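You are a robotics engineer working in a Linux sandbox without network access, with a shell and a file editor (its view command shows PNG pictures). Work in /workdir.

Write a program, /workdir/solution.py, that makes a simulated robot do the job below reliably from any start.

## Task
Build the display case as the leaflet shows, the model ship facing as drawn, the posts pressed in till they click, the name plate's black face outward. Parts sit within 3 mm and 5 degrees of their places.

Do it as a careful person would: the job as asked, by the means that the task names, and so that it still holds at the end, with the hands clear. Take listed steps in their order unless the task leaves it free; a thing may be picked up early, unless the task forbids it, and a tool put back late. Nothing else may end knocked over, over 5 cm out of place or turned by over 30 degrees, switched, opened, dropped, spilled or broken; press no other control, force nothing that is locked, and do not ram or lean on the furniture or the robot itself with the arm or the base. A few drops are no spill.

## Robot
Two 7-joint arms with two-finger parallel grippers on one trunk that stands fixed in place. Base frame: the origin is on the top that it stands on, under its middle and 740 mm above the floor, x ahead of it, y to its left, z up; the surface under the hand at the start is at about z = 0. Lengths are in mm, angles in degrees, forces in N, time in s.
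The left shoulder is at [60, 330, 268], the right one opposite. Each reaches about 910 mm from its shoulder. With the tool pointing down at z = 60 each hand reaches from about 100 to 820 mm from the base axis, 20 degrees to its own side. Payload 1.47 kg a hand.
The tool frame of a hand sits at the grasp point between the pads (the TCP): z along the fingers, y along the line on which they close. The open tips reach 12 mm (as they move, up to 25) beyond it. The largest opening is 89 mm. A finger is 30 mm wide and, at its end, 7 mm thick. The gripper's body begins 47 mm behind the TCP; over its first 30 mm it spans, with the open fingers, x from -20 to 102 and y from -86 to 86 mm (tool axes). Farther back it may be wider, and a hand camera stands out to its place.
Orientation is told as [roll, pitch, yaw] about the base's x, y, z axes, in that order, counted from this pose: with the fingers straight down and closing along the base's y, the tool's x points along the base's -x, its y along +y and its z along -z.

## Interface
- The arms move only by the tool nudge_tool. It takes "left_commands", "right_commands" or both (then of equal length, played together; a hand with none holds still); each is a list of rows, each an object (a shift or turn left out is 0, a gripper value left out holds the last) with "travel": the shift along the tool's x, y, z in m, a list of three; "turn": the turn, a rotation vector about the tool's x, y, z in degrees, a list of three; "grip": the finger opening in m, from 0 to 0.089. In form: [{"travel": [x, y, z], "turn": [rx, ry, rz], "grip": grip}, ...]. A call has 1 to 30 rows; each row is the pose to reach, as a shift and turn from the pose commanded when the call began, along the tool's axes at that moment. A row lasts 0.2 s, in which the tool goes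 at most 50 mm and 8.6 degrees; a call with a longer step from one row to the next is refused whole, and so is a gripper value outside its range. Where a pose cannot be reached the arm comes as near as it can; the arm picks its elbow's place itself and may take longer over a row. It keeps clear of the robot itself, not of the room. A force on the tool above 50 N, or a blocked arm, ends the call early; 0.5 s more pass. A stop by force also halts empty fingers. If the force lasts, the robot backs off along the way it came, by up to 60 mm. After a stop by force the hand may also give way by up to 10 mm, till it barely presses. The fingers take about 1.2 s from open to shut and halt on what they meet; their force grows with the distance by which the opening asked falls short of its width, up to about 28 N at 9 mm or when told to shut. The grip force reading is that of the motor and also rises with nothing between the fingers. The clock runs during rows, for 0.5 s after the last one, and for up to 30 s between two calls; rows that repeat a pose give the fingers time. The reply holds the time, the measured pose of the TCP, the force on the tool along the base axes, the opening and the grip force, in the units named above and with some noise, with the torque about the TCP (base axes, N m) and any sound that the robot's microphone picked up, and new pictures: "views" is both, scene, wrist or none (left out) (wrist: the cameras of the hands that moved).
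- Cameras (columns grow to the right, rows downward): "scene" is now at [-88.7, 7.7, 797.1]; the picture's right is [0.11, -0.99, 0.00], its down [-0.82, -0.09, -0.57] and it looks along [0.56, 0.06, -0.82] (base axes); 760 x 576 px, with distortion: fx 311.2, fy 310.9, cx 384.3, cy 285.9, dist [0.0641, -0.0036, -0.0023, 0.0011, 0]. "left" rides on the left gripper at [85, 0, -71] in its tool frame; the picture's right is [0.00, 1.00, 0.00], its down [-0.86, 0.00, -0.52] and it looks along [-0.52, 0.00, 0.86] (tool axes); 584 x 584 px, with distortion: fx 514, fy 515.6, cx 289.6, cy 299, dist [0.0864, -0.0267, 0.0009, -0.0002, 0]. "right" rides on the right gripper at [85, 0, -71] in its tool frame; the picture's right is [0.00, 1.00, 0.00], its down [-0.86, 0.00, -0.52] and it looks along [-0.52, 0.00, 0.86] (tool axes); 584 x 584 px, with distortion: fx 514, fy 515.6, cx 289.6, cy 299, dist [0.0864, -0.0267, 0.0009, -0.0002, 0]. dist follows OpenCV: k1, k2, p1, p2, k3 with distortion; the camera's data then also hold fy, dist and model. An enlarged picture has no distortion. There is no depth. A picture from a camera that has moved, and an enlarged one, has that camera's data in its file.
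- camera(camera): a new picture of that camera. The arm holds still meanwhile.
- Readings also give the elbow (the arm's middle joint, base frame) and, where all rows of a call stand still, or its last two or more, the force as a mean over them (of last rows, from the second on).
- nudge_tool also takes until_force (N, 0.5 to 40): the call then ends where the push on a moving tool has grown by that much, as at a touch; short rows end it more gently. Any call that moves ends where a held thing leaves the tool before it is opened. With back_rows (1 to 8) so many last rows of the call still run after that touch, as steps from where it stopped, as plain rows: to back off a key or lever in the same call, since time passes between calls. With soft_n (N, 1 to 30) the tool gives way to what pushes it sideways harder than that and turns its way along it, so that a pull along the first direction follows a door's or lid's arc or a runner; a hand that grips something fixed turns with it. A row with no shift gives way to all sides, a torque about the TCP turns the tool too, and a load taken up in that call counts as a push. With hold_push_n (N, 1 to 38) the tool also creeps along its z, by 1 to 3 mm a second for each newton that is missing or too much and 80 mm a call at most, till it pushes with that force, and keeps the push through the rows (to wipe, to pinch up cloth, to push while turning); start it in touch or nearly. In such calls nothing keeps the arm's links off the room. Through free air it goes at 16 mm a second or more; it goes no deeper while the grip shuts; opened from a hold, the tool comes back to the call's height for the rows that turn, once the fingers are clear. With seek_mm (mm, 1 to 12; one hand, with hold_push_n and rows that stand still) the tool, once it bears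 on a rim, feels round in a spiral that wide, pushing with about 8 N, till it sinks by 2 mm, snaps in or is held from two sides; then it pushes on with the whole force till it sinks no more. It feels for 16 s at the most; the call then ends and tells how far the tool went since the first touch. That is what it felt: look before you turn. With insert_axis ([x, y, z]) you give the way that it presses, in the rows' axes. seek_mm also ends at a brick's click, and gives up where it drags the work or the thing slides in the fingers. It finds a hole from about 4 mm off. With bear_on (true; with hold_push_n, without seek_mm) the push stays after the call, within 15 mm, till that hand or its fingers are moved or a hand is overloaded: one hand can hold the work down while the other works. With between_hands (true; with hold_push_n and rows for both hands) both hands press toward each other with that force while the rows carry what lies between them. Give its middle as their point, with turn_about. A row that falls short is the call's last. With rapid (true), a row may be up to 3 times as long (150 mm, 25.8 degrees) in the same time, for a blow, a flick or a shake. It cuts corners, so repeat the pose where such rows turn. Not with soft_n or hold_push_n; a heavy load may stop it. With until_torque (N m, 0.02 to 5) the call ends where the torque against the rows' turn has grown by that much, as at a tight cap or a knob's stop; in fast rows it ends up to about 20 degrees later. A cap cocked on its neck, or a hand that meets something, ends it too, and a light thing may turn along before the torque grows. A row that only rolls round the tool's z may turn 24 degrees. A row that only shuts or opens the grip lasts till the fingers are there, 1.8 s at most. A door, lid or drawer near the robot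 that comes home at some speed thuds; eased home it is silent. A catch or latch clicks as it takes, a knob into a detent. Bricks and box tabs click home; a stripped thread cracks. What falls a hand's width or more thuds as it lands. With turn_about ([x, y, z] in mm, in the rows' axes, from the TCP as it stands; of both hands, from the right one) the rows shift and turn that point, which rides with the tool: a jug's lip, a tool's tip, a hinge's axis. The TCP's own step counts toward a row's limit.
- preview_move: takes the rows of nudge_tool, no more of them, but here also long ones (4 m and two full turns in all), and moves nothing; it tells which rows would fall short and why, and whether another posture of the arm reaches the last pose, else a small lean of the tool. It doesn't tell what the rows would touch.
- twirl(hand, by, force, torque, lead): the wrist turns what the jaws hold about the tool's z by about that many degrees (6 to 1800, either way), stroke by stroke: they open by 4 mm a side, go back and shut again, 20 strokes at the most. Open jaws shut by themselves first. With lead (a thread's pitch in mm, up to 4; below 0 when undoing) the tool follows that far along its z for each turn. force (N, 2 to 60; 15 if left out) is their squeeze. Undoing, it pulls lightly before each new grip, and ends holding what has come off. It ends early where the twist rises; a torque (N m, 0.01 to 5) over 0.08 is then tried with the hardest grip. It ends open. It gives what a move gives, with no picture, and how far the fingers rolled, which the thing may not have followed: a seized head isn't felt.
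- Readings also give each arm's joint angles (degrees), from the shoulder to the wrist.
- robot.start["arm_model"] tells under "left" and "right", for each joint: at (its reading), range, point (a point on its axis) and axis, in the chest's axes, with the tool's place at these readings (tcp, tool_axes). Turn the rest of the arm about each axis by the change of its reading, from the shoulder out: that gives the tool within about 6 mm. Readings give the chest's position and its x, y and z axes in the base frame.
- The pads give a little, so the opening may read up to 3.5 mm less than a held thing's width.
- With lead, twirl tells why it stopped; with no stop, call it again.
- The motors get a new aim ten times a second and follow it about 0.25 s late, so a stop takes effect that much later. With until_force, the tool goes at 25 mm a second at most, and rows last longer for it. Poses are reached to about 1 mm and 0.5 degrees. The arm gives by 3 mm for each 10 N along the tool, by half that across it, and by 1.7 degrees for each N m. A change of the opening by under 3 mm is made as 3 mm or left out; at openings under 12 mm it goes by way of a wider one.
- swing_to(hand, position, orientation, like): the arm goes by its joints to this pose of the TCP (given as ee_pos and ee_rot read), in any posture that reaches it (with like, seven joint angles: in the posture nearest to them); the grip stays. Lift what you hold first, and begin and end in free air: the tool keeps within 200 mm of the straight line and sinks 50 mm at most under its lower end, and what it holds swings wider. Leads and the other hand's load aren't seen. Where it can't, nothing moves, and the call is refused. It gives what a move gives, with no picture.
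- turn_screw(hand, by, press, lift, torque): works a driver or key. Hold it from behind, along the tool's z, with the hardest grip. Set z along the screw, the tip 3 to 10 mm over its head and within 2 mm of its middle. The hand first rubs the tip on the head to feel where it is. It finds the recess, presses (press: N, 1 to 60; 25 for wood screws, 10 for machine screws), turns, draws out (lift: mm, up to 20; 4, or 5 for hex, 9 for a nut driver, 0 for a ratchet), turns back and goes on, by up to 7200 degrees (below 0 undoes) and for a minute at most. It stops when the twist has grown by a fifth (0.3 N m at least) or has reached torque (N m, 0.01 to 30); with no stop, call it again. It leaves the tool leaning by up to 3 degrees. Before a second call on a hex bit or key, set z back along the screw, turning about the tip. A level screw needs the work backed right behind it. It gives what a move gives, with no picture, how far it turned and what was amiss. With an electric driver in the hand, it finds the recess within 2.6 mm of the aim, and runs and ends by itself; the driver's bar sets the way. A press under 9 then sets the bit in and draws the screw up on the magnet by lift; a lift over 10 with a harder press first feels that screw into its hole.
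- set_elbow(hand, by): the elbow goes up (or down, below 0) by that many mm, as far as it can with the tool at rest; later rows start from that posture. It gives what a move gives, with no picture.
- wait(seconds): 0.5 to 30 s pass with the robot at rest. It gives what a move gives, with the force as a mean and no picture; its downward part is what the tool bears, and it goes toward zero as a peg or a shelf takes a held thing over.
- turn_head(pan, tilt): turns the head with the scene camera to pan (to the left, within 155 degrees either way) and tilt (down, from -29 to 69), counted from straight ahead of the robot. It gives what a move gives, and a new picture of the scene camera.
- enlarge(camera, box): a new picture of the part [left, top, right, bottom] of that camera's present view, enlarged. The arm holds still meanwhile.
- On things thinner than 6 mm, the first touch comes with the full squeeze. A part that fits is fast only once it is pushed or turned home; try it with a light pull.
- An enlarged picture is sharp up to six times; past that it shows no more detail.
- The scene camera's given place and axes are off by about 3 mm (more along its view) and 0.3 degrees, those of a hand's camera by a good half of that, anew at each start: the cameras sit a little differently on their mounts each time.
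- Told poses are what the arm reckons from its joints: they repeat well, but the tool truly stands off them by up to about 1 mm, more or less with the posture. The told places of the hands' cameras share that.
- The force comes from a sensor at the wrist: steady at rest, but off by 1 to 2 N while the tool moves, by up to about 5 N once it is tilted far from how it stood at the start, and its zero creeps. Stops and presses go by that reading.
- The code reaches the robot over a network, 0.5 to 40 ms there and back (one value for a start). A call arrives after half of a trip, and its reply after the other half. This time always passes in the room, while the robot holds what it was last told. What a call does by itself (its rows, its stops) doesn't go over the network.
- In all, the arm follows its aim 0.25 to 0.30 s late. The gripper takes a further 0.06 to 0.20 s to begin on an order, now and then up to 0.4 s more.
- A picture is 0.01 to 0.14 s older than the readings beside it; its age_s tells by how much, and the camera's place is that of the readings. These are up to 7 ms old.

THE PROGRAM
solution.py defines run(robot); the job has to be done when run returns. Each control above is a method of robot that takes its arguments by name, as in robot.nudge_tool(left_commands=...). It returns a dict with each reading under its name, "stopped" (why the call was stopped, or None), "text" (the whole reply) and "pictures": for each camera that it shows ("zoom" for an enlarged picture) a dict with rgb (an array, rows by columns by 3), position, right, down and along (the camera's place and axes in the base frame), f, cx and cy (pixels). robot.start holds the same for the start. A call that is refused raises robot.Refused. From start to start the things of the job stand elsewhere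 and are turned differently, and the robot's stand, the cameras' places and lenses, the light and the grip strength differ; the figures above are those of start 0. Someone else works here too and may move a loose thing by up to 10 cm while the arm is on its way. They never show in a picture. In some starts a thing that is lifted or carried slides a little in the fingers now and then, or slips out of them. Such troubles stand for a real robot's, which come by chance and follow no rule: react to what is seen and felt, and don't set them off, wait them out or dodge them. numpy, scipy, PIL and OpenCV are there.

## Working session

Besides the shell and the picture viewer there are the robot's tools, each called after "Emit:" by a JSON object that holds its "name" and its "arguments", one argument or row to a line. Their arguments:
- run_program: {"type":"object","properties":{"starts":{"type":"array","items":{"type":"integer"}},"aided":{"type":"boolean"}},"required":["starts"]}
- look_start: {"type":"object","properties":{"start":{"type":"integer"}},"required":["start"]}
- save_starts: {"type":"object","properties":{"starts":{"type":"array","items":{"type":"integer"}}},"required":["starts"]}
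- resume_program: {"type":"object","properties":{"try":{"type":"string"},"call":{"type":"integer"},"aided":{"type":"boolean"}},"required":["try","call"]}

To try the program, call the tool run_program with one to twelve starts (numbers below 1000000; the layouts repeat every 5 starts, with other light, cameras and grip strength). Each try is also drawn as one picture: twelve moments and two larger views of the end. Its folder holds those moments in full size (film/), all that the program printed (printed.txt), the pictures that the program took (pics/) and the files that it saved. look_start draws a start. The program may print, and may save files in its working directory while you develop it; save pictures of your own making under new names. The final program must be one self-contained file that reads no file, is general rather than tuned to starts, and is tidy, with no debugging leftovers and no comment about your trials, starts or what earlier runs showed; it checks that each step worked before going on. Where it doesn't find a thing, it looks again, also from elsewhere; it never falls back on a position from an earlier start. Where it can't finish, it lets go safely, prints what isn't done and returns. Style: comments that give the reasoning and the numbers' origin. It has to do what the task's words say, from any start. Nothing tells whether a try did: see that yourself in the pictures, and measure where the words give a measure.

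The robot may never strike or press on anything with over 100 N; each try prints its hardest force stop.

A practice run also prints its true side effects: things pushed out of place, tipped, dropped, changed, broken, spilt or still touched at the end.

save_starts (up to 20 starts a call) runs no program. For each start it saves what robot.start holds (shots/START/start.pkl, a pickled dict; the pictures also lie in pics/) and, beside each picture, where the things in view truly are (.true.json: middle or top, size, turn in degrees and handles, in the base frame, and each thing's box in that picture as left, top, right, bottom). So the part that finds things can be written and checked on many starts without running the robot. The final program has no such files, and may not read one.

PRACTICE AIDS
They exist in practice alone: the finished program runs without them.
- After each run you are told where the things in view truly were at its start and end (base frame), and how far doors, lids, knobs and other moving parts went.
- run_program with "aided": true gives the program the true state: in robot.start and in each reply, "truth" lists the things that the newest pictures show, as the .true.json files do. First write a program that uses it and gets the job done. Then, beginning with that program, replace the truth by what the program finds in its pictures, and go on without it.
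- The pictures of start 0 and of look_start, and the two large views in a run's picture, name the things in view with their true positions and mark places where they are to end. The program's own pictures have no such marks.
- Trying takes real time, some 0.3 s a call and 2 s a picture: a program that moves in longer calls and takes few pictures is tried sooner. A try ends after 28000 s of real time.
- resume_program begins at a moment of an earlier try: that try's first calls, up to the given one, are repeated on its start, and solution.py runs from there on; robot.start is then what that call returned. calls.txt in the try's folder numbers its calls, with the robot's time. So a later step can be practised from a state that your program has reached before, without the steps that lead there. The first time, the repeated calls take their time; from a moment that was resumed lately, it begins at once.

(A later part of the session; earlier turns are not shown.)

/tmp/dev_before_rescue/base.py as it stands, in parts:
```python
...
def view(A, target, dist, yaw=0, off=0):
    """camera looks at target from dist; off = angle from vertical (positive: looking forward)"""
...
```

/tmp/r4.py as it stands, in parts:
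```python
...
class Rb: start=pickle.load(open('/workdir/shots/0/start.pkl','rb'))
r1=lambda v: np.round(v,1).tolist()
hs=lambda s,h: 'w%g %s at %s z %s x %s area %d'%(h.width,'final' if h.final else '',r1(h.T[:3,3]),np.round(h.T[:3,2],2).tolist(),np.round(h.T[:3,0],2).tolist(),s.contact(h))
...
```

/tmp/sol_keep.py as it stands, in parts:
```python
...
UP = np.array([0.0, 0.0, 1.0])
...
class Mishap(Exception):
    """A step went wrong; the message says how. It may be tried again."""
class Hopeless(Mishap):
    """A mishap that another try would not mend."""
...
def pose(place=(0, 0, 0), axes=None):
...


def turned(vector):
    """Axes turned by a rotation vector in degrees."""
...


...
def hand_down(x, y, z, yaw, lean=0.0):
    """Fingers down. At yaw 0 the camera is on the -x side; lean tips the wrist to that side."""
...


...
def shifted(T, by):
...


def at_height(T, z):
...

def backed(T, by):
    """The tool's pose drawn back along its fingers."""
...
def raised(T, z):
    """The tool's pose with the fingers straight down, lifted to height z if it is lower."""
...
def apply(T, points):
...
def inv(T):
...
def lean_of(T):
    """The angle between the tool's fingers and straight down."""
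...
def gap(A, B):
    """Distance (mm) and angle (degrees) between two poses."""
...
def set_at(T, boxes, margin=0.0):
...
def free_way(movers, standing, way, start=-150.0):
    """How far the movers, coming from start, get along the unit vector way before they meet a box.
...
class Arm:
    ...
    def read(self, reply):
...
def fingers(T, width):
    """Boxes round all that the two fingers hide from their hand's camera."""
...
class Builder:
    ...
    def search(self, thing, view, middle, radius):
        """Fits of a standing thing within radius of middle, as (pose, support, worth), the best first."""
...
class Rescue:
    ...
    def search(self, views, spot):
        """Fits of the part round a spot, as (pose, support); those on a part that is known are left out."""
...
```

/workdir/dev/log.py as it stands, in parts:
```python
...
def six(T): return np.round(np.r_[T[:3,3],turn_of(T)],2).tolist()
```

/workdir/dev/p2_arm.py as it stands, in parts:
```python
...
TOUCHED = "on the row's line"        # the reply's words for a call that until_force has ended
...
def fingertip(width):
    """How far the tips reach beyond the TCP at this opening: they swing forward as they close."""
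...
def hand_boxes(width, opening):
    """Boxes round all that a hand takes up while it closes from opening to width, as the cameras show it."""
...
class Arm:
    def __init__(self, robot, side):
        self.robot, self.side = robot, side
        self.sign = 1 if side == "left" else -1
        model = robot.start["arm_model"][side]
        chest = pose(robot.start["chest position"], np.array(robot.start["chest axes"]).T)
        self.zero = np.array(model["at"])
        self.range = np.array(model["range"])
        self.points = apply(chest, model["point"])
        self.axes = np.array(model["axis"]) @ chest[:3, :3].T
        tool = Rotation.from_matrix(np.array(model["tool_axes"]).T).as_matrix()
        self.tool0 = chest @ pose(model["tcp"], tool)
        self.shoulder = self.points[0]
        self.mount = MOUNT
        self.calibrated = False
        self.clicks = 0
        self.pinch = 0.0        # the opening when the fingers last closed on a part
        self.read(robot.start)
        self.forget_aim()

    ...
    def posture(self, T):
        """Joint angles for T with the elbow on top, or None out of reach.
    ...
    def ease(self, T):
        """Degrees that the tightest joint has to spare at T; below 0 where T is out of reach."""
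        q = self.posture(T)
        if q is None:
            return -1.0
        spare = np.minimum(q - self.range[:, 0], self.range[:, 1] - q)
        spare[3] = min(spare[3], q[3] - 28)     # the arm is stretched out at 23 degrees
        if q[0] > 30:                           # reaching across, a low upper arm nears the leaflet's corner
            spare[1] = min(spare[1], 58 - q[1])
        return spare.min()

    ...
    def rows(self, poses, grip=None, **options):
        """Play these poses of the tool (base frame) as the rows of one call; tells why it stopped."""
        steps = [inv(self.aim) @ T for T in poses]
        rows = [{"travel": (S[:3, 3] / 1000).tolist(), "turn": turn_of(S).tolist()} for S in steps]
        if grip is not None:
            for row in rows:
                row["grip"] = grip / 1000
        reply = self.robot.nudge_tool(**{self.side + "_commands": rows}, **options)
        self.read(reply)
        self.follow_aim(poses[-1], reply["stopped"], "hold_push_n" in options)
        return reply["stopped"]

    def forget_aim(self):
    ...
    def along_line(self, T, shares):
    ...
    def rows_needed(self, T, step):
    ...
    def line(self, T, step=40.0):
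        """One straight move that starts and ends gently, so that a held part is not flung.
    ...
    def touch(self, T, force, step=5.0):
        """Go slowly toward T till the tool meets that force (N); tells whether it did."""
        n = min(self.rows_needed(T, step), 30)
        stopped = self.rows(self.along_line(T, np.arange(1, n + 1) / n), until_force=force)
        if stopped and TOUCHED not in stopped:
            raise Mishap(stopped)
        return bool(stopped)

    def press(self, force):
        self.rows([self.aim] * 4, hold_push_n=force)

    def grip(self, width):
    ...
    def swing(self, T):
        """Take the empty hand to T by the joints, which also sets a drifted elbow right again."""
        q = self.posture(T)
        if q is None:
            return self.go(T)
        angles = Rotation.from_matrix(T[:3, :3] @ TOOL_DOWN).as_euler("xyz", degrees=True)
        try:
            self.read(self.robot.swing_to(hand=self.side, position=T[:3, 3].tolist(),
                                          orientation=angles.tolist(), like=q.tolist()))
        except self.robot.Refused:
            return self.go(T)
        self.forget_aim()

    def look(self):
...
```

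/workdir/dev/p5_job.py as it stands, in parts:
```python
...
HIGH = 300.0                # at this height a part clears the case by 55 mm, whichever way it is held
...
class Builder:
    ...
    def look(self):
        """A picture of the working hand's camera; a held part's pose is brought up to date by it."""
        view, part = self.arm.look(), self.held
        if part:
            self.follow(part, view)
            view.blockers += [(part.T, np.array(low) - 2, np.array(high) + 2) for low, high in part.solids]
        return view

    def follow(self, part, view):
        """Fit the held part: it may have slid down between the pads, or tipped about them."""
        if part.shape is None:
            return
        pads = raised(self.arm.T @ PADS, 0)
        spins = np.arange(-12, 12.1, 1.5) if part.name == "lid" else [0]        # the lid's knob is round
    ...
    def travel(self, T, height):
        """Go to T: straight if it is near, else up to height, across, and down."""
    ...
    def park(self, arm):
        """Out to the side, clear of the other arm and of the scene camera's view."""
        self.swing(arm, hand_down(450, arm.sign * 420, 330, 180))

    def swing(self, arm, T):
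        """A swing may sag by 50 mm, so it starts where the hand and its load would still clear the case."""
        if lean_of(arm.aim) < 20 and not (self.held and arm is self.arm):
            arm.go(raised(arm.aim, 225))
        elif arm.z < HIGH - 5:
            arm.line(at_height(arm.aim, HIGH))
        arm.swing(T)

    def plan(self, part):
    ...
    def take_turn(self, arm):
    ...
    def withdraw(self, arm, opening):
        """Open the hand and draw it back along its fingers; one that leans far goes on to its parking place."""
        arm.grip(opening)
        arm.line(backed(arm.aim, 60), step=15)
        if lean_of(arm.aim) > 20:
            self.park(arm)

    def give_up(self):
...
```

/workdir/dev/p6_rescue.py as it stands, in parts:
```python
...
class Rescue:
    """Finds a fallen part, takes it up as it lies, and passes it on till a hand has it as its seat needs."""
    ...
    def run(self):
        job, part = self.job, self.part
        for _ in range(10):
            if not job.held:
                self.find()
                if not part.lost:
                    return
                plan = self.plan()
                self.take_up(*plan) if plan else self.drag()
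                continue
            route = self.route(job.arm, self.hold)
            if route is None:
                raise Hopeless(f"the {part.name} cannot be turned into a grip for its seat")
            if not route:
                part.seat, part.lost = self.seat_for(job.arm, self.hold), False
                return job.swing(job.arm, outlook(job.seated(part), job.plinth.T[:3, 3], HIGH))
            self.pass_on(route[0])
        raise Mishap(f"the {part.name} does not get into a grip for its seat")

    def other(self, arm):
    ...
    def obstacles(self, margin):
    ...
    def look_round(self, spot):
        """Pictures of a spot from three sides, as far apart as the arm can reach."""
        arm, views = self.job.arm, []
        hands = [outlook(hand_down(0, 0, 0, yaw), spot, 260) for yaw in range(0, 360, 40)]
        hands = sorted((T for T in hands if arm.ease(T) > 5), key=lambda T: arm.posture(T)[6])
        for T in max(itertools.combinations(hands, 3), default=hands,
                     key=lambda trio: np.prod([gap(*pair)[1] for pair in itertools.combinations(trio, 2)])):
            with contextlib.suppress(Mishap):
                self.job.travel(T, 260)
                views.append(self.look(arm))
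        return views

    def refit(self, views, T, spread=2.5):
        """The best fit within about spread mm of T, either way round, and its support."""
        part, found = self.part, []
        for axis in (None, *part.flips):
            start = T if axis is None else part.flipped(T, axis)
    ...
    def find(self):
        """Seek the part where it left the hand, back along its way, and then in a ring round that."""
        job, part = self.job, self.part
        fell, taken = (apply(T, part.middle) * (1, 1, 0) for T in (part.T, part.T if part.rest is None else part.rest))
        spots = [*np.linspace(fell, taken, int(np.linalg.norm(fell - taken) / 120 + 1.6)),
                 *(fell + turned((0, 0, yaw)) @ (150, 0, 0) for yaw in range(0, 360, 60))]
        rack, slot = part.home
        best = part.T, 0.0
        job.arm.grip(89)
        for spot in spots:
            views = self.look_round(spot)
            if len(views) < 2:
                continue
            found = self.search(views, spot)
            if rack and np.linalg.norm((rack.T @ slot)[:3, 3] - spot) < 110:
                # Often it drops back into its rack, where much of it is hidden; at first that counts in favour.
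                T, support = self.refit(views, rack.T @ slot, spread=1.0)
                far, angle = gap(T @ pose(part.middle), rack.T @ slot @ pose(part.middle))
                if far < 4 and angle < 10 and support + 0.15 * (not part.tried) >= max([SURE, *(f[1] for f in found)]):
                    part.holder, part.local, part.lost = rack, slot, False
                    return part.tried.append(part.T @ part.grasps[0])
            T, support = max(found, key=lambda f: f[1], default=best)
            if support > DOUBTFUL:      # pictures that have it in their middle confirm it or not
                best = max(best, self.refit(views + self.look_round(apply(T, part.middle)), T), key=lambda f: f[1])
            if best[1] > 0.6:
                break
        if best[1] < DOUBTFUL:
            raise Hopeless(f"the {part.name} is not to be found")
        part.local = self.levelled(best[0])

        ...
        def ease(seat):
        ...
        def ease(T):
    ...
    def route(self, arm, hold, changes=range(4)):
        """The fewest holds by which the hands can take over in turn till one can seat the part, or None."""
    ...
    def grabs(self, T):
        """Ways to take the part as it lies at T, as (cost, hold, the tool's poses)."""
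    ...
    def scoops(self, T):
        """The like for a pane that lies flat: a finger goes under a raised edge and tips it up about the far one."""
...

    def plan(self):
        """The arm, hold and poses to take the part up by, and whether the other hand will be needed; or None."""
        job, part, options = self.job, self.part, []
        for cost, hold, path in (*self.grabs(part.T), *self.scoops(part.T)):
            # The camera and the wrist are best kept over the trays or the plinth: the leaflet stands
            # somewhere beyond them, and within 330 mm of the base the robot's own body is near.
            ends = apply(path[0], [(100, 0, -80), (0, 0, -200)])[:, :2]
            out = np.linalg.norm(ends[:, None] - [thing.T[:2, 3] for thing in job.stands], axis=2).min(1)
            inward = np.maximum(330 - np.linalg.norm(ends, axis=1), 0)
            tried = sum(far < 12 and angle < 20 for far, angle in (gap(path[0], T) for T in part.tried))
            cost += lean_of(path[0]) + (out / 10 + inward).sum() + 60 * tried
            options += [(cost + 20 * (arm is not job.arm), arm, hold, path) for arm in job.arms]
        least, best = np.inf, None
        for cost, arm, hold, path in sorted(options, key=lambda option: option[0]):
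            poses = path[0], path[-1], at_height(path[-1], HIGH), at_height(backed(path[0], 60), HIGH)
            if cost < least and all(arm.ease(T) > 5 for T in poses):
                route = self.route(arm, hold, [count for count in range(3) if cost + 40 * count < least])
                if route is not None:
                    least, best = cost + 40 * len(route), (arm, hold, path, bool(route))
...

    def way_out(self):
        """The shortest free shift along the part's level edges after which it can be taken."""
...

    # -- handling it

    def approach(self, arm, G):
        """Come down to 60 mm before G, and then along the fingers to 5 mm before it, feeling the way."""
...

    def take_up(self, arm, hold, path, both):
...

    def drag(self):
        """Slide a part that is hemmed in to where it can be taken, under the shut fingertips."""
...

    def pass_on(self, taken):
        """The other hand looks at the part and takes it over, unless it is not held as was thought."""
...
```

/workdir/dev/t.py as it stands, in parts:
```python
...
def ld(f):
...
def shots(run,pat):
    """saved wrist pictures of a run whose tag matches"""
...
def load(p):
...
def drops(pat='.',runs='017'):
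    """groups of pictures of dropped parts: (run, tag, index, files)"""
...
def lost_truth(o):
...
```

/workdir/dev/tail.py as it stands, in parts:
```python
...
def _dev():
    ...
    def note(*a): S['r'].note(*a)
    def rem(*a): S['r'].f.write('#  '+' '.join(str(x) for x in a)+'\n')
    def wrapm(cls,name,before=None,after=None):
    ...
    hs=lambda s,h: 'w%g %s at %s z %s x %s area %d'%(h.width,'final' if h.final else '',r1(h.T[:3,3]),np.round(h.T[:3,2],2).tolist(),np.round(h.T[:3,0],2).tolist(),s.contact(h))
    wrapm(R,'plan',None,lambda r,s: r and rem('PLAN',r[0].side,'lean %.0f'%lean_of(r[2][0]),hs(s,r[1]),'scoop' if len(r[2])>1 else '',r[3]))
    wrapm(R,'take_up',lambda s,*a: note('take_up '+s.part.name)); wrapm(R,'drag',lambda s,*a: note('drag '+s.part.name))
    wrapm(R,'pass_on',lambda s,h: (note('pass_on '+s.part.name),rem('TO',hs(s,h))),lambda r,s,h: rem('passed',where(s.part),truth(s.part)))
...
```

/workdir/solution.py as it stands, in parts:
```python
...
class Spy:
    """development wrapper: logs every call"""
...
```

```bash
cd /workdir; grep -l 'hardest press' runs/0{16,2}*/log.txt; n=$(grep -n 'hardest press' runs/022_start5/log.txt | head -1 | cut -d: -f1); sed -n "$((n-8)),$((n+22))p" runs/022_start5/log.txt | sed -E 's/ t=[0-9.]+//; s/, /,/g; s/ g=None//; s/nudge //; s/ M=\[[^]]*\]//; s/hardest press of base,trunk or arm so far/HP/' | cut -c1-300
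```

```text
runs/022_start5/log.txt
#  refit 3 1.0 [10.1,2.4,1.7,2.2,-10.7,-11.7] 0.24
260 r  n=18 [-26.4,53.7,0.0] | p=[306.1,-228.7,260.4] r=[0.0,-0.1,-159.8] F=[-0.3,-0.7,-0.2] w=88.7 gf=0.1 q=[19,-42,1,147,1,75,0]  
261 r  n=18 [-33.3,-49.7,0.1] | p=[257.9,-193.8,259.9] r=[0.2,-0.1,-40.1] F=[-0.3,-0.3,-0.5] w=88.7 gf=0.0 q=[54,-51,-14,150,-11,79,-92]  
262 wait r {'seconds': 0.8} | p=[258.0,-193.9,259.9] r=[0.2,-0.1,-40.2] F=[-0.1,-0.5,-0.7] w=88.7 gf=0.1 q=[54,-51,-14,150,-11,79,-92]  
263 camera {'camera': 'right'} 
264 r  n=19 [-68.7,39.7,-0.0] | p=[335.7,-207.1,259.8] r=[0.0,-0.2,-160.1] F=[0.2,-0.4,-0.7] w=88.7 gf=0.1 q=[21,-34,1,142,1,72,2]  
265 wait r {'seconds': 0.8} | p=[335.8,-207.1,260.1] r=[0.0,-0.2,-160.0] F=[0.0,-0.5,-0.4] w=88.7 gf=0.1 q=[21,-34,1,142,1,72,2]  
266 camera {'camera': 'right'} 
267 r  n=18 [-68.8,39.7,-0.0] | p=[284.5,-268.2,258.1] r=[0.6,0.1,80.3] F=[-0.1,-0.4,-0.1] w=88.7 gf=0.2 q=[-10,-53,18,150,14,81,98] stopped in row 18 (right hand): the arm was blocked (upper arm on something outside); the commanded pose is now the measured one ['the right upper arm leant on somethi
#  refit 5 2.5 [0.2,-0.2,0.0,-0.1,0.1,-0.5] 0.85
#  FOUND star backdrop  mid [292.6,-222.7,6.7] z [0.99,0.07,0.13] TRUE [293.0,-223.0,7.0] tilt 97
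# drag star backdrop
# hopeless the star backdrop lies where the fingers cannot get hold of it
#  MISHAP the star backdrop lies where the fingers cannot get hold of it
# give_up
268 l  n=1 [0.0,0.0,0.0] | p=[449.6,419.8,330.3] r=[0.0,0.1,179.9] F=[-0.1,0.5,0.2] w=34.3 gf=0.1 q=[17,-17,-25,116,-7,79,-6]  ['the right upper arm leant on something,up to 12 N','HP: 45 N']
269 swing l {'hand': 'left'} | p=[449.6,419.8,330.4] r=[0.0,0.1,179.9] F=[0.1,0.4,0.1] w=34.3 gf=0.0 q=[17,-17,-25,116,-7,79,-6]  ['the right upper arm leant on something,up to 4 N','HP: 45 N']
270 r  n=1 [0.0,0.0,0.0] | p=[284.9,-268.4,256.8] r=[0.5,0.0,80.2] F=[-0.5,-0.5,-0.5] w=88.7 gf=0.0 q=[-9,-53,17,151,14,81,98]  ['the right upper arm leant on something,up to 32 N','HP: 45 N']
271 swing r {'hand': 'right'} | p=[450.2,-420.5,330.1] r=[0.0,-0.2,-180.0] F=[-0.2,-1.1,-0.2] w=88.7 gf=0.2 q=[17,-17,-25,115,-7,80,-6]  ['the right upper arm leant on something,up to 37 N','HP: 45 N']
# pick narrow pane
272 r  n=1 [0.0,0.0,0.0] g=0.023 | p=[450.1,-420.1,330.2] r=[0.0,-0.1,179.9] F=[-0.2,-0.7,-0.3] w=22.8 gf=0.1 q=[17,-17,-25,115,-7,80,-6]  ['HP: 45 N']
273 r  n=1 [0.0,0.0,0.0] | p=[450.1,-420.1,330.2] r=[0.0,-0.1,179.9] F=[-0.1,-0.2,-0.2] w=22.8 gf=0.0 q=[17,-17,-25,115,-7,80,-6]  ['HP: 45 N']
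274 swing r {'hand': 'right'} | p=[443.0,-181.2,226.6] r=[-0.1,0.1,-86.6] F=[-0.1,-0.3,-0.1] w=22.8 gf=0.0 q=[21,-10,0,128,0,62,-72]  ['HP: 45 N']
275 r  n=1 [-0.5,0.2,-0.4] | p=[443.2,-182.4,227.8] r=[-0.1,0.2,-86.7] F=[-0.4,-0.5,-0.2] w=22.8 gf=0.0 q=[21,-11,0,128,0,62,-72]  ['HP: 45 N']
276 wait r {'seconds': 0.8} | p=[443.1,-182.3,227.7] r=[-0.1,0.2,-86.7] F=[-0.3,-0.5,-0.1] w=22.8 gf=0.1 q=[21,-11,0,128,0,62,-72]  ['HP: 45 N']
277 camera {'camera': 'right'} 
#  settle pane tray [-0.3,0.1,-0.3,-0.0] 0.81
278 r  n=1 [-32.3,-0.1,0.0] | p=[444.1,-214.5,227.2] r=[-0.1,0.3,-86.7] F=[-0.4,-0.5,-0.2] w=22.8 gf=0.1 q=[19,-12,-2,130,0,62,-76]  ['HP: 45 N']
279 r  n=6 [0.4,0.8,96.1] | p=[446.2,-214.1,131.6] r=[-0.1,-0.3,-86.7] F=[0.0,-0.7,-0.2] w=22.8 gf=0.0 q=[19,-4,-2,139,0,45,-76]  ['HP: 45 N']
280 wait r {'seconds': 0.8} | p=[446.2,-214.0,131.8] r=[0.0,-0.3,-86.7] F=[0.1,-0.8,0.0] w=22.8 gf=0.0 q=[19,-4,-2,139,0,45,-75]  ['HP: 45 N']
281 camera {'camera': 'right'} 
```

```bash
cd /workdir; python3 - <<'E'
import re,glob,numpy as np
Q=[]
for d in glob.glob('runs/016_*')+glob.glob('runs/021_*')+glob.glob('runs/022_*')+glob.glob('runs/017_*'):
    for l in open(d+'/log.txt'):
        m=re.search(r' ([lr]) .*q=\[([^]]*)\]',l)
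        if m: Q.append((d[5:],m.group(1),eval(m.group(2)),l.split()[0],'leant' in l))
for pre in ('016','02','017'):
    S=[q for q in Q if q[0].startswith(pre)]
    print(pre,'min j2',sorted(S,key=lambda q:q[2][1])[:4]); print('  min j1',sorted(S,key=lambda q:q[2][0])[:5])
E
grep -E '^267 ' runs/022_start5/log.txt | cut -c200-700; ls runs/022_start5/film; python3 -c "
import pickle;s=pickle.load(open('shots/0/start.pkl','rb'));print(s['arm_model']['right'])"
```

```text
016 min j2 [('016_start27', 'l', (78, -56, -40, 126, -33, 100, -133), '1', False), ('016_start33', 'l', (83, -49, -48, 120, -35, 96, -136), '1', False), ('016_start34', 'l', (97, -47, -51, 117, -35, 95, -127), '1', False), ('016_start27', 'l', (14, -45, -13, 151, -10, 73, 7), '116', False)]
  min j1 [('016_start31', 'l', (-55, -20, 25, 116, 8, 81, 147), '1', False), ('016_start26', 'l', (-39, -22, 21, 119, 8, 82, 158), '1', False), ('016_start27', 'l', (6, -32, -30, 162, -21, 48, -5), '185', False), ('016_start27', 'l', (7, -42, -23, 147, -16, 73, -6), '178', False), ('016_start27', 'l', (7, -35, -29, 159, -20, 54, -5), '179', False)]
02 min j2 [('022_start4', 'r', (94, -88, -44, 140, -51, 115, -75), '411', False), ('022_start4', 'r', (94, -88, -44, 140, -51, 115, -75), '412', False), ('022_start4', 'r', (106, -75, -60, 116, -62, 107, -88), '421', False), ('022_start4', 'r', (106, -74, -60, 116, -62, 107, -88), '422', False)]
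  min j1 [('022_start1', 'l', (-52, -20, 20, 117, 7, 81, 146), '1', False), ('022_start1', 'l', (-52, -20, 20, 117, 7, 81, 146), '2', False), ('021_start0', 'l', (-14, -49, 11, 149, 9, 78, 131), '361', False), ('021_start0', 'l', (-14, -49, 11, 149, 9, 78, 131), '362', False), ('021_start3', 'l', (-13, -49, 12, 150, 9, 79, 132), '210', False)]
017 min j2 [('017_start7', 'l', (60, -56, -24, 135, -20, 97, -136), '1', False), ('017_start7', 'l', (44, -56, -33, 146, -27, 85, -70), '147', False), ('017_start7', 'l', (44, -56, -33, 146, -27, 85, -70), '148', False), ('017_start2', 'l', (42, -55, -32, 147, -25, 84, -71), '121', False)]
  min j1 [('017_start6', 'l', (-60, -16, 37, 111, 10, 81, 154), '1', False), ('017_start1', 'l', (-52, -20, 20, 117, 7, 81, 146), '1', False), ('017_start1', 'l', (-52, -20, 20, 117, 7, 81, 146), '2', False), ('017_start0', 'r', (-30, -22, 0, 133, 0, 68, 103), '151', False), ('017_start0', 'r', (-30, -22, 0, 133, 0, 68, 103), '152', False)]
n row 18 (right hand): the arm was blocked (upper arm on something outside); the commanded pose is now the measured one ['the right upper arm leant on something, up to 49 N', 'hardest press of base, trunk or arm so far: 45 N']
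00_0s.png
01_23s.png
02_78s.png
03_120s.png
04_188s.png
05_360s.png
06_481s.png
07_673s.png
08_881s.png
09_1138s.png
10_1564s.png
11_1692s.png
{'at': [47.11, -8.63, -18.38, 120.02, -2.83, 68.12, -150.0], 'range': [[-175.0, 175.0], [-116.0, 118.0], [-175.0, 175.0], [-3.0, 181.0], [-175.0, 175.0], [-95.0, 178.0], [-175.0, 175.0]], 'point': [[60.0, -330.0, 0.0], [60.0, -330.0, 0.0], [30.1, -362.2, 289.7], [75.7, -337.4, 297.2], [378.0, -167.4, 241.9], [378.0, -167.4, 241.9], [443.9, -129.3, 145.0]], 'axis': [[0.0, 0.0, 1.0], [-0.7326, 0.6806, 0.0], [-0.1021, -0.1099, 0.9887], [-0.483, 0.8743, 0.0473], [0.8041, 0.4643, -0.3713], [-0.4995, 0.8663, 0.0015], [0.0006, 0.002, -1.0]], 'slides': [False, False, False, False, False, False, False], 'tcp': [444.0, -129.0, -4.8], 'tool_axes': [[-1.0, 0.0006, -0.0006], [0.0006, 1.0, 0.002], [0.0006, 0.002, -1.0]]}
```

View /workdir/runs/022_start5/film.png

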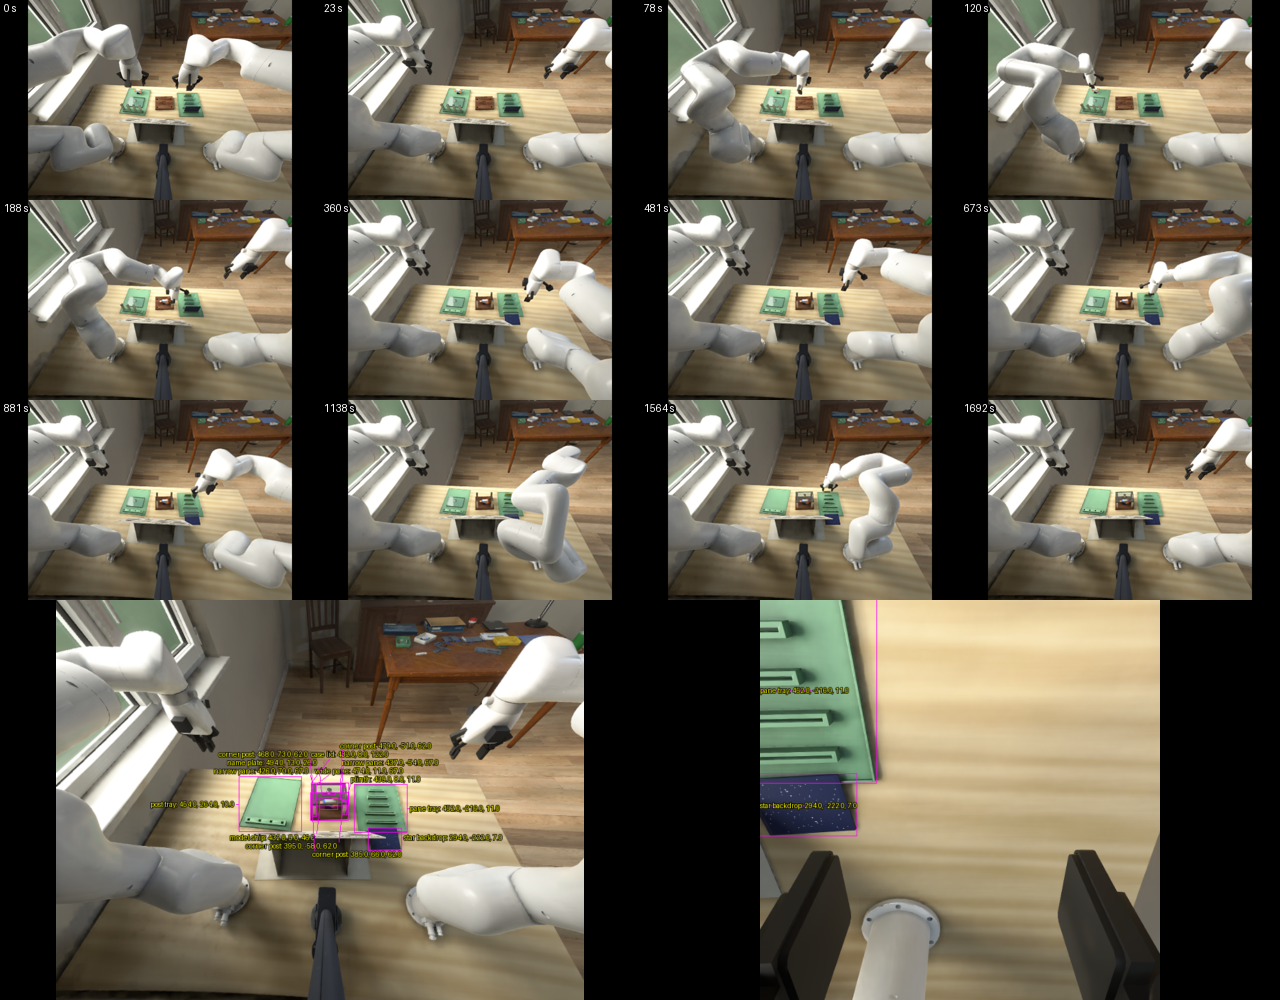

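```bash
cd /workdir; for d in runs/01[2-6]_*; do grep -H -m1 -B3 -E 'MISHAP.*(left the|slip|leaves|lost|no longer|fell)' $d/log.txt | sed -E 's/ t=[0-9.]+//; s/, /,/g; s/ g=None//; s/nudge //; s/ M=\[[^]]*\]//; s/ q=\[[^]]*\]//; s/runs.//; s/.log.txt//' | cut -c1-230; done; dev/sm 016 | grep -E 'slide|start' | cut -c1-120
```

```text
012_start11-121 l {'hold_push_n': 18} n=4 [0.0,0.0,0.0] | p=[494.1,267.3,123.5] r=[-0.2,1.5,132.0] F=[-6.3,1.5,17.7] w=13.9 gf=27.6  ['heard: snap']
012_start11-122 l  n=1 [0.0,0.0,0.0] g=0.034 | p=[493.2,267.9,123.6] r=[-0.3,1.6,132.0] F=[-0.1,-0.1,-0.1] w=34.3 gf=0.0  
012_start11-123 l  n=6 [-0.0,0.0,-45.0] | p=[491.6,267.9,159.3] r=[-0.3,1.1,131.9] F=[0.0,0.1,-0.2] w=34.3 gf=0.1  
012_start11:#  MISHAP the left hand fell short of [493. 268. 168.]
012_start12-88 l {'hold_push_n': 18} n=4 [0.0,0.0,0.0] | p=[384.8,74.3,110.3] r=[0.1,0.1,163.7] F=[-4.8,3.8,17.4] w=14.0 gf=28.0  ['heard: snap']
012_start12-89 l  n=1 [0.0,0.0,0.0] g=0.034 | p=[384.2,74.7,110.0] r=[0.1,0.2,163.7] F=[0.1,-0.4,0.4] w=34.0 gf=0.0  
012_start12-90 l  n=6 [-0.0,0.0,-45.0] | p=[384.1,74.9,146.9] r=[0.4,-0.2,163.7] F=[0.1,-0.3,0.0] w=34.0 gf=0.1  
012_start12:#  MISHAP the left hand fell short of [385.  74. 155.]
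014_start13-338 l {'until_force': 8} n=8 [-0.1,-0.1,39.9] | p=[437.4,262.5,42.2] r=[0.0,-0.1,179.3] F=[0.2,0.1,0.0] w=42.1 gf=0.1  
014_start13-339 l  n=1 [0.0,0.0,0.0] g=0.0 | p=[437.7,262.5,42.8] r=[0.0,0.3,179.3] F=[0.5,-0.4,0.0] w=22.1 gf=27.5  
014_start13-340 l  n=6 [-0.0,0.0,-20.0] | p=[438.2,262.6,62.9] r=[0.0,0.4,179.3] F=[0.3,-0.1,-0.1] w=0.0 gf=13.2 stopped in row 6 (left hand): the held thing left the tool; the commanded pose is now the measured one 
014_start13:#  MISHAP stopped in row 6 (left hand): the held thing left the tool; the commanded pose is now the measured one
015_start13-317 r  n=6 [-0.0,0.0,-20.0] | p=[404.1,-204.8,106.1] r=[0.0,0.0,-92.4] F=[-0.2,-0.3,-0.1] w=2.8 gf=24.7  
015_start13-# carry wide pane
015_start13-318 r  n=7 [0.0,0.0,-120.9] | p=[403.3,-204.9,215.1] r=[0.1,0.1,-92.4] F=[-0.1,-0.4,0.0] w=0.0 gf=22.4 stopped in row 6 (right hand): the held thing left the tool; the commanded pose is now the measured one 
015_start13:#  MISHAP stopped in row 6 (right hand): the held thing left the tool; the commanded pose is now the measured one
016_start25-256 r  n=6 [0.0,-0.0,-20.0] | p=[445.8,-214.5,106.0] r=[0.0,0.3,-87.1] F=[-0.2,0.3,-0.2] w=2.8 gf=21.1  
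016_start25-# carry narrow pane
016_start25-257 r  n=7 [0.2,-0.0,-120.8] | p=[444.6,-214.8,214.3] r=[0.1,0.3,-87.1] F=[0.0,0.1,0.3] w=0.0 gf=19.1 stopped in row 6 (right hand): the held thing left the tool; the commanded pose is now the measured one 
016_start25:#  MISHAP stopped in row 6 (right hand): the held thing left the tool; the commanded pose is now the measured one
016_start26-345 l  n=6 [-5.2,0.0,-19.3] | p=[344.3,-51.3,60.4] r=[0.2,-14.9,145.7] F=[0.1,0.5,-0.7] w=60.0 gf=27.0  
016_start26-# carry name plate
016_start26-346 l  n=8 [-42.8,0.3,-159.5] | p=[344.3,-52.0,187.0] r=[-0.1,-3.5,145.4] F=[-0.2,0.8,-0.4] w=10.4 gf=1.3 stopped in row 6 (left hand): the held thing left the tool; the commanded pose is now the measured one 
016_start26:#  MISHAP stopped in row 6 (left hand): the held thing left the tool; the commanded pose is now the measured one
016_start34-# carry narrow pane
016_start34-251 r  n=7 [-0.1,0.1,-120.5] | p=[444.5,-222.3,227.7] r=[0.0,0.0,-93.7] F=[-0.5,-0.1,0.3] w=0.0 gf=6.6  ['heard: thud']
016_start34-252 r  n=14 [214.9,-37.0,0.1] | p=[443.9,-221.0,227.0] r=[0.0,0.0,-94.5] F=[-0.2,-0.3,0.4] w=0.0 gf=22.7 stopped in row 1 (right hand): the held thing left the tool; the commanded pose is now the measured one 
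016_start34:#  MISHAP stopped in row 1 (right hand): the held thing left the tool; the commanded pose is now the measured one
016_start24 409 calls; low: fit still_there=0.09
016_start25 428 calls; low: fit still_there=0.20 settle lid=0.00 follow name=0.14
016_start26 354 calls; low: settle ship=0.45 follow name=0.19
016_start27 429 calls; low: fit still_there=0.32 settle post=0.54
016_start28 395 calls; low: fit still_there=0.28
016_start29 375 calls; low: fit still_there=0.36
016_start30 379 calls; low: fit still_there=0.30
016_start31 377 calls; low: fit still_there=0.34
016_start32 371 calls; low: fit still_there=0.15
016_start33 390 calls; low: fit still_there=0.18
016_start34 363 calls; low: fit still_there=0.50
016_start35 380 calls; low: fit still_there=0.21
```

```bash
cd /workdir; ls runs/016_start25 | grep -vE '^[vs][0-9]'; cat > /tmp/r6.py <<'E'
exec(open('/workdir/dev/t.py').read())
for run,nm in (('015_start13','wide pane'),('016_start25','narrow pane'),('016_start34','narrow pane'),('016_start26','name plate')):
    fs=sorted(glob.glob(f'/workdir/runs/{run}/v*.pk')); seen=set()
    for f in fs[-8:]:
        p=pickle.load(open(f,'rb'))
        for t in p['truth'] or []:
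            if t['name']==nm:
                k=(tuple(np.round(apply(inv(p['world']['pane tray2']),t['centre']),-0).tolist()),t['tilt'])
                if k[1]>2 and k[1] not in seen: print(run,nm,k); seen.add(k[1])
for o in drops('backdrop|wide'):
    t=lost_truth(o); p=pickle.load(open(o[-1][0]+'.pk','rb'))
    if t: print(o[0],o[1],o[3],o[4],apply(inv(p['world']['pane tray2']),t[0]['centre']).round(),t[0]['tilt'],t[0]['size'])
E
python3 /tmp/r6.py
```

```text
calls.txt
film
film.png
log.txt
pics
printed.txt
solution.py
015_start13 wide pane ((-0.0, -13.0, 23.0), 90)
016_start34 narrow pane ((1.0, -23.0, 58.0), 30)
016_start34 narrow pane ((0.0, -46.0, 53.0), 3)
016_start26 name plate ((-2.0, -67.0, 7.0), 90)
017_start0 star backdrop dump 83 [-295.   22.    2.] 90 [117.0, 3.0, 90.0]
017_start1 star backdrop dump 22 [  -9. -314. -738.] 90 [117.0, 3.0, 90.0]
017_start1 wide pane drop 47 [ 0. 45. 53.] 3 [117.0, 3.0, 90.0]
017_start2 star backdrop drop 18 [-1. 83. 53.] 3 [117.0, 3.0, 90.0]
017_start3 star backdrop dump 39 [-275.   34.   45.] 0 [117.0, 3.0, 90.0]
017_start3 wide pane drop 94 [  3. 114.  15.] 108 [117.0, 3.0, 90.0]
017_start4 star backdrop drop 21 [ 0. 85. 53.] 0 [117.0, 3.0, 90.0]
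017_start5 star backdrop dump 31 [-281.  102.    2.] 90 [117.0, 3.0, 90.0]
017_start6 star backdrop dump 11 [ 593. -580. -738.] 90 [117.0, 3.0, 90.0]
017_start7 star backdrop drop 56 [-1. 63. 58.] 30 [117.0, 3.0, 90.0]
```

```bash
cd /workdir; grep -B4 -A3 -E '^534 ' runs/022_start1/log.txt | sed -E 's/ t=[0-9.]+//; s/, /,/g; s/ g=None//; s/nudge //; s/ M=\[[^]]*\]//' | cut -c1-330; grep -E 'PLAN|FOUND' runs/022_start1/log.txt | tail -2
```

```text
530 r  n=1 [0.0,0.0,0.0] | p=[450.3,-419.9,330.0] r=[-0.1,-0.2,180.0] F=[0.2,0.3,-0.4] w=26.7 gf=0.0 q=[16,-16,-25,115,-7,80,-6]  
531 swing r {'hand': 'right'} | p=[123.6,120.0,299.9] r=[50.3,0.0,-117.9] F=[-0.4,0.2,-0.1] w=26.7 gf=0.1 q=[82,18,23,91,-42,109,45]  
532 r {'until_force': 6} n=23 [0.5,-170.7,142.7] | p=[124.6,120.1,293.6] r=[50.2,-0.1,-118.1] F=[-0.3,0.5,0.1] w=26.7 gf=0.1 q=[82,18,23,91,-42,108,45]  ['right hand out of reach,approached as far as the arm can: row 1 (row 1: the arm would meet the other arm; short by 4.0 mm and 0.0 degrees)']
533 r {'until_force': 6} n=30 [0.5,-166.3,193.3] | p=[124.6,120.0,293.8] r=[50.2,-0.1,-118.0] F=[-0.2,0.4,0.2] w=26.7 gf=0.1 q=[82,18,23,91,-42,108,45]  ['right hand out of reach,approached as far as the arm can: row 1 (row 1: the arm would meet the other arm; short by 8.0 mm and 0.0 degrees)']
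534 r {'until_force': 4} n=30 [0.6,-166.5,198.4] | p=[124.6,120.0,293.8] r=[50.2,-0.1,-118.0] F=[-0.4,0.4,0.0] w=26.7 gf=0.0 q=[82,18,23,91,-42,108,45]  ['right hand out of reach,approached as far as the arm can: row 1 (row 1: the arm would meet the other arm; short by 9.0 mm and 0.0 degrees)']
#  MISHAP row 1 steps farther than a row can; nothing moved
# give_up
536 l  n=1 [0.0,0.0,0.0] | p=[449.7,420.3,330.4] r=[0.0,-0.1,-179.8] F=[-0.3,0.0,0.5] w=88.8 gf=0.1 q=[19,-17,-27,115,-8,80,-5]  
#  FOUND wide pane  mid [188.7, 35.2, 21.9] z [0.88, -0.47, 0.0] TRUE [189.0, 36.0, 23.0] tilt 90
#  PLAN right lean 50 w3  at [45.0, 0.0, -15.1] z [-0.0, 0.0, 1.0] x [1.0, 0.0, 0.0] area 260 scoop True
```

```bash
cd /workdir; cp -r dev /tmp/dev_b2; python3 - <<'E'
def sub(f,a,b):
    s=open(f).read(); assert s.count(a)==1,(f,a,s.count(a)); open(f,'w').write(s.replace(a,b))
f='dev/p2_arm.py'
sub(f,"""        self.shoulder = self.points[0]
""","""        self.shoulder = self.points[0]
        self.parking = hand_down(450, self.sign * 420, 330, 180)    # clear of the other arm and of the scene camera's view
""")
sub(f,"""        if q[0] > 30:                           # reaching across""","""        spare[1] = min(spare[1], 3 * (q[1] + 49))       # leaning back, the upper arm leaves the table's space
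        if q[0] > 30:                           # reaching across""")
sub(f,"""        reply = self.robot.nudge_tool(**{self.side + "_commands": rows}, **options)
""","""        try:
            reply = self.robot.nudge_tool(**{self.side + "_commands": rows}, **options)
        except self.robot.Refused as refusal:
            raise Mishap(refusal) from None
""")
sub(f,"""        n = min(self.rows_needed(T, step), 30)
        stopped = self.rows(self.along_line(T, np.arange(1, n + 1) / n), until_force=force)
        if stopped and TOUCHED not in stopped:
            raise Mishap(stopped)
        return bool(stopped)
""","""        n = min(self.rows_needed(T, step), 30)
        stopped = self.rows(self.along_line(T, np.arange(1, n + 1) / n), until_force=force)
        if stopped and TOUCHED not in stopped:
            raise Mishap(stopped)
        if not stopped and gap(self.T, T)[0] > 12:
            raise Mishap(f"the {self.side} hand fell short of {np.round(T[:3, 3])}")
        return bool(stopped)
""")
sub(f,"""        \"\"\"Take the empty hand to T by the joints, which also sets a drifted elbow right again.\"\"\"
        q = self.posture(T)
        if q is None:
            return self.go(T)
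""","""        \"\"\"Go to T by the joints, which also sets a drifted elbow right again; tells whether the arm did.\"\"\"
        q = self.posture(T)
        if q is None:
            return False
""")
sub(f,"""            self.read(self.robot.swing_to(hand=self.side, position=T[:3, 3].tolist(),
                                          orientation=angles.tolist(), like=q.tolist()))
        except self.robot.Refused:
            return self.go(T)
        self.forget_aim()
""","""            reply = self.robot.swing_to(hand=self.side, position=T[:3, 3].tolist(),
                                        orientation=angles.tolist(), like=q.tolist())
        except self.robot.Refused:
            return False
        self.read(reply)
        self.forget_aim()
        if reply["stopped"]:
            raise Mishap(reply["stopped"])
        return True
""")
f='dev/p5_job.py'
sub(f,"""        \"\"\"Out to the side, clear of the other arm and of the scene camera's view.\"\"\"
        self.swing(arm, hand_down(450, arm.sign * 420, 330, 180))
""","""        self.swing(arm, arm.parking)
""")
sub(f,"""        if lean_of(arm.aim) < 20 and not (self.held and arm is self.arm):
            arm.go(raised(arm.aim, 225))
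        elif arm.z < HIGH - 5:
            arm.line(at_height(arm.aim, HIGH))
        arm.swing(T)
""","""        height = HIGH if lean_of(arm.aim) > 20 or (self.held and arm is self.arm) else 225
        if arm.z < height - 5:
            arm.line(at_height(arm.aim, height))
        if arm.swing(T):
            return
        # Where the direct way is refused, the way by the parking place is mostly open.
        if not arm.swing(arm.parking):
            arm.go(arm.parking)
        if not arm.swing(T):
            raise Mishap(f"the {arm.side} hand cannot get to {np.round(T[:3, 3])}")
""")
sub(f,"""        \"\"\"Open the hand and draw it back along its fingers; one that leans far goes on to its parking place.\"\"\"
        arm.grip(opening)
        arm.line(backed(arm.aim, 60), step=15)
        if lean_of(arm.aim) > 20:
            self.park(arm)
""","""        \"\"\"Open the hand and draw it back along its fingers. Unless it is to work on from there, it is parked.\"\"\"
        arm.grip(opening)
        with contextlib.suppress(Mishap):       # a part of the way will do
            arm.line(backed(arm.T, 60), step=15)
        if lean_of(arm.aim) > 20 or arm is not self.arm:
            self.park(arm)
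""")
sub(f,"""        with contextlib.suppress(Mishap):
            if part:
                T = part.rest @ inv(part.local)
                T = T if lean_of(T) < 30 else raised(T, 0)
                self.swing(arm, at_height(T, HIGH))
                arm.touch(at_height(T, 20), 5, step=10)
                part.holder, part.local = None, part.T
                self.withdraw(arm, min(arm.width + 20, 89))
""","""        if part:
            T = part.rest @ inv(part.local)
            with contextlib.suppress(Mishap):
                self.swing(arm, at_height(T if lean_of(T) < 30 else raised(T, 0), HIGH))
            with contextlib.suppress(Mishap):
                arm.touch(at_height(arm.aim, 20), 5, step=10)
            part.holder, part.local = None, part.T
            with contextlib.suppress(Mishap):
                self.withdraw(arm, min(arm.width + 20, 89))
""")
f='dev/p6_rescue.py'
sub(f,"self.job.travel(T, 260)","self.job.swing(arm, T)")
sub(f,"""                self.take_up(*plan) if plan else self.drag()
                continue
""","""                if plan:
                    self.take_up(*plan)
                else:
                    self.shove(*self.way_out())
                continue
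""")
sub(f,"""                    return part.tried.append(part.T @ part.grasps[0])
""","""                    part.tried.append(part.T @ part.grasps[0])
                    return
""")
sub(f,"""            options += [(cost + 20 * (arm is not job.arm), arm, hold, path) for arm in job.arms]
""","""            options += [(cost + 20 * (arm is not job.arm), arm, hold, path) for arm in job.arms
                        if np.linalg.norm(ends - self.other(arm).shoulder[:2], axis=1).min() > 260]
""")
s=open(f).read()
a=s.index("    def way_out(self):"); b=s.index("    # -- handling it")
s=s[:a]+'''    def pushers(self, shift):
        """Poses in which the shut fingers stand behind the part's middle and are free to push it by shift."""
        part, way = self.part, shift / np.linalg.norm(shift)
        length = np.abs(way @ part.T[:3, :3]) @ np.ptp(part.body, axis=0)
        behind = apply(part.T, part.middle) - way * (length / 2 + 4) + UP * (fingertip(0) - 6)
        for aside, (turn, half_along, half_across) in itertools.product(
                (0, 1, -1), ((90, 7, 15), (270, 7, 15), (0, 15, 7), (180, 15, 7))):
            place = behind - way * half_along + np.cross(UP, way) * aside * (half_across - 4)
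            G = hand_down(*place, np.degrees(np.arctan2(way[1], way[0])) + turn)
            swept = [box for share in np.linspace(0, 1, 9) for box in set_at(shifted(G, share * shift), hand_boxes(0, 0))]
            short = max(-free_way(swept, self.obstacles((1, 1, 0.3)), -UP), 0)
            if short < 6:       # the tips still reach down past the part's middle
                yield backed(G, short), shift + 4 * way

    def way_out(self):
        """The arm, its pose and its stroke for the shortest push after which the part can be taken."""
        job, part = self.job, self.part
        ways = [side * way * (1, 1, 0) for way in part.T[:3, :3].T if abs(way[2]) < 0.3 for side in (1, -1)]
        body = set_at(part.T, [part.body], -1)
        for far, way in itertools.product((25, 45, 65, 85), ways):
            # What the part touches now, it slides along.
            if any(0 < free_way(body, [box], way, start=0) < far + 2 for box in self.obstacles((0, 0, -2))):
                continue
            if self.plan(shifted(part.T, far * way), least=900):
                for (G, stroke), arm in itertools.product(self.pushers(far * way), (job.arm, self.other(job.arm))):
                    if min(map(arm.ease, (G, shifted(G, stroke), at_height(G, HIGH)))) > 5:
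                        return arm, G, stroke
        raise Hopeless(f"the {part.name} lies where the fingers cannot get hold of it")

'''+s[b:]
a=s.index("    def drag(self):"); b=s.index("    def pass_on(self")
s=s[:a]+'''    def shove(self, arm, G, stroke):
        """Push a part that is hemmed in to where it can be taken. The fingertips first feel for the ground."""
        self.job.take_turn(arm)
        arm.grip(0)
        self.approach(arm, G)
        if arm.touch(backed(G, -1.5), 4, step=1.5):
            arm.line(backed(arm.aim, 1.0))
        arm.touch(shifted(arm.aim, stroke), 6, step=4)
        self.part.local = shifted(self.part.T, stroke)
        arm.line(shifted(arm.aim, -3 * stroke / np.linalg.norm(stroke)))
        arm.line(backed(arm.aim, 80), step=15)

'''+s[b:]
open(f,'w').write(s)
sub(f,"""    def plan(self):
        \"\"\"The arm, hold and poses to take the part up by, and whether the other hand will be needed; or None.\"\"\"
        job, part, options = self.job, self.part, []
        for cost, hold, path in (*self.grabs(part.T), *self.scoops(part.T)):""","""    def plan(self, T, least=np.inf):
        \"\"\"The arm, hold and poses to take the part up by at T, and whether the other hand will be needed.

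        None if there is no way that costs less than least.\"\"\"
        job, part, options = self.job, self.part, []
        for cost, hold, path in (*self.grabs(T), *self.scoops(T)):""")
sub(f,"(gap(path[0], T) for T in part.tried)","(gap(path[0], G) for G in part.tried)")
sub(f,"        least, best = np.inf, None\n","        best = None\n")
sub(f,"all(arm.ease(T) > 5 for T in poses):\n                route","all(arm.ease(G) > 5 for G in poses):\n                route")
sub(f,"plan = self.plan()","plan = self.plan(part.T)")
sub('dev/tail.py',"wrapm(R,'plan',None,lambda r,s: r and rem(","wrapm(R,'plan',None,lambda r,s,T,least=None: r and rem(")
sub('dev/tail.py',"wrapm(R,'drag',lambda s,*a: note('drag '+s.part.name))","wrapm(R,'shove',lambda s,*a: note('drag '+s.part.name,r1(a[2])))")
E
cat > /tmp/r7.py <<'E'
exec(open('/tmp/r4.py').read().split("def case")[0])
def real(run,i,mid,z,x=None):
    global B
    Rb.start=pickle.load(open('/workdir/shots/%s/start.pkl'%run[-1],'rb'))
    B=Builder(Rb); p=ld(shots(run,'find star')[0]); load(p); part=B.parts[i]
    z=np.array(z)/np.linalg.norm(z); x=np.cross(z,UP); x/=np.linalg.norm(x)
    part.holder=None; part.local=pose(mid,np.column_stack([x,np.cross(z,x),z]))@pose(-part.middle)
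    B.arm=B.arms[1]; return go(part)
def go(part):
    t0=time.time(); R=Rescue(B,part); P=R.plan(part.T); print(part.name,'in tray',r1(apply(inv(B.pane_tray.T)@part.T,part.middle)),end=' ')
    if not P:
        try:
            arm,G,st=R.way_out(); print('shove',arm.side,six(G),st,'%.0fs'%(time.time()-t0),end=' ')
            P=R.plan(shifted(part.T,st*(1-4/np.linalg.norm(st))))
        except Mishap as m: print(m,'%.0fs'%(time.time()-t0)); return R
    arm,h,path,both=P; print(arm.side,'lean %.0f..%.0f'%(lean_of(path[0]),lean_of(path[-1])),r1(path[0][:3,3]),r1(path[0][:3,2]),hs(R,h),len(R.route(arm,h)),flush=True)
    return R
def case(i,place,tilt,yaw=0,run='021_start0'):
    global B
    Rb.start=pickle.load(open('/workdir/shots/%s/start.pkl'%run[-1],'rb'))
    B=Builder(Rb); p=ld(shots(run,'pick star')[0]); load(p); part=B.parts[i]
    for q in B.parts[5:i]: q.holder,q.local=B.plinth,q.seats[0]
    part.holder=None; part.local=B.pane_tray.T@pose(place,turned((0,0,yaw))@turned((tilt,0,0)))@pose(-part.middle)
    B.arm=B.arms[1]; return go(part)
if __name__=='__main__':
  real('022_start4',5,(390.9,-221.4,48.9),(0.25,-0.02,0.97))
  real('022_start5',5,(292.6,-222.7,6.7),(0.99,0.07,0.13))
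  case(10,(-2,-67,6.5),-90); case(10,(0,-66,6.5),-90,3)
  case(8,(0,84,22.5),90,0,'022_start1')
E
OMP_NUM_THREADS=1 python3 /tmp/r7.py
```

```text
star backdrop in tray [-3.2, 53.2, 48.9] shove right [ 385.48 -151.24   68.      7.18  179.86    0.  ] [ -2.31 -28.91   0.  ] 11s right lean 14..14 [394.9, -297.0, 87.7] [-0.2, 0.0, -1.0] w3  at [50.0, 0.0, 85.1] z [0.0, 0.0, -1.0] x [-1.0, 0.0, -0.0] area 537 2
star backdrop in tray [-0.4, 151.7, 6.4] the star backdrop lies where the fingers cannot get hold of it 22s
name plate in tray [-2.0, -67.0, 6.5] the name plate lies where the fingers cannot get hold of it 75s
name plate in tray [0.0, -66.0, 6.5] the name plate lies where the fingers cannot get hold of it 61s
wide pane in tray [-0.0, 84.0, 22.5] shove right [157.3   -7.61  46.43 171.9  -53.38   0.  ] [16.43 23.9   0.  ] 8s left lean 60..60 [273.4, 108.3, 38.3] [-0.5, -0.7, -0.5] w3  at [73.6, 0.0, 75.0] z [-1.0, 0.0, -0.0] x [0.0, 0.0, -1.0] area 260 2
```

```bash
cd /workdir; cat > dev/x5.py <<'E'

def run(robot):
    R=Spy(robot); job=Builder(R)
    for arm in job.arms:
        arm.go(at_height(arm.aim,340)); job.park(arm)
    arm=job.arms[1]; w=27; arm.grip(w)
    for ax,lean in [(0,0),(0,15),(0,30),(0,40),(0,50),(0,56),(0,62),(0,66),(1,15),(1,45),(1,70)]:
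        T=pose((480,-400,120),turned((0,-lean,0))@hand_down(0,0,0,90 if ax==0 else 0)[:3,:3])
        job.swing(arm,at_height(T,300)); arm.line(at_height(T,55))
        arm.touch(at_height(T,0),3,step=2); arm.read(R.wait(seconds=0.6))
        T=arm.T; tip=fingertip(w)
        pts=apply(T,[(sx*15,sy*(arm.width/2+7),tip) for sx in(-1,1) for sy in(-1,1)])
        box=min(apply(T,c)[2] for lo,hi in hand_boxes(w,w) for c in itertools.product(*zip(lo,hi)))
        print(ax,lean,'%.1f'%lean_of(T),'w',arm.width,'tipcorner z %.1f boxes %.1f'%(pts[:,2].min(),box),arm.force,arm.torque)
        arm.line(at_height(T,80))
E
dev/mk; cat dev/x5.py >> solution.py
```

```text
(no output)
```

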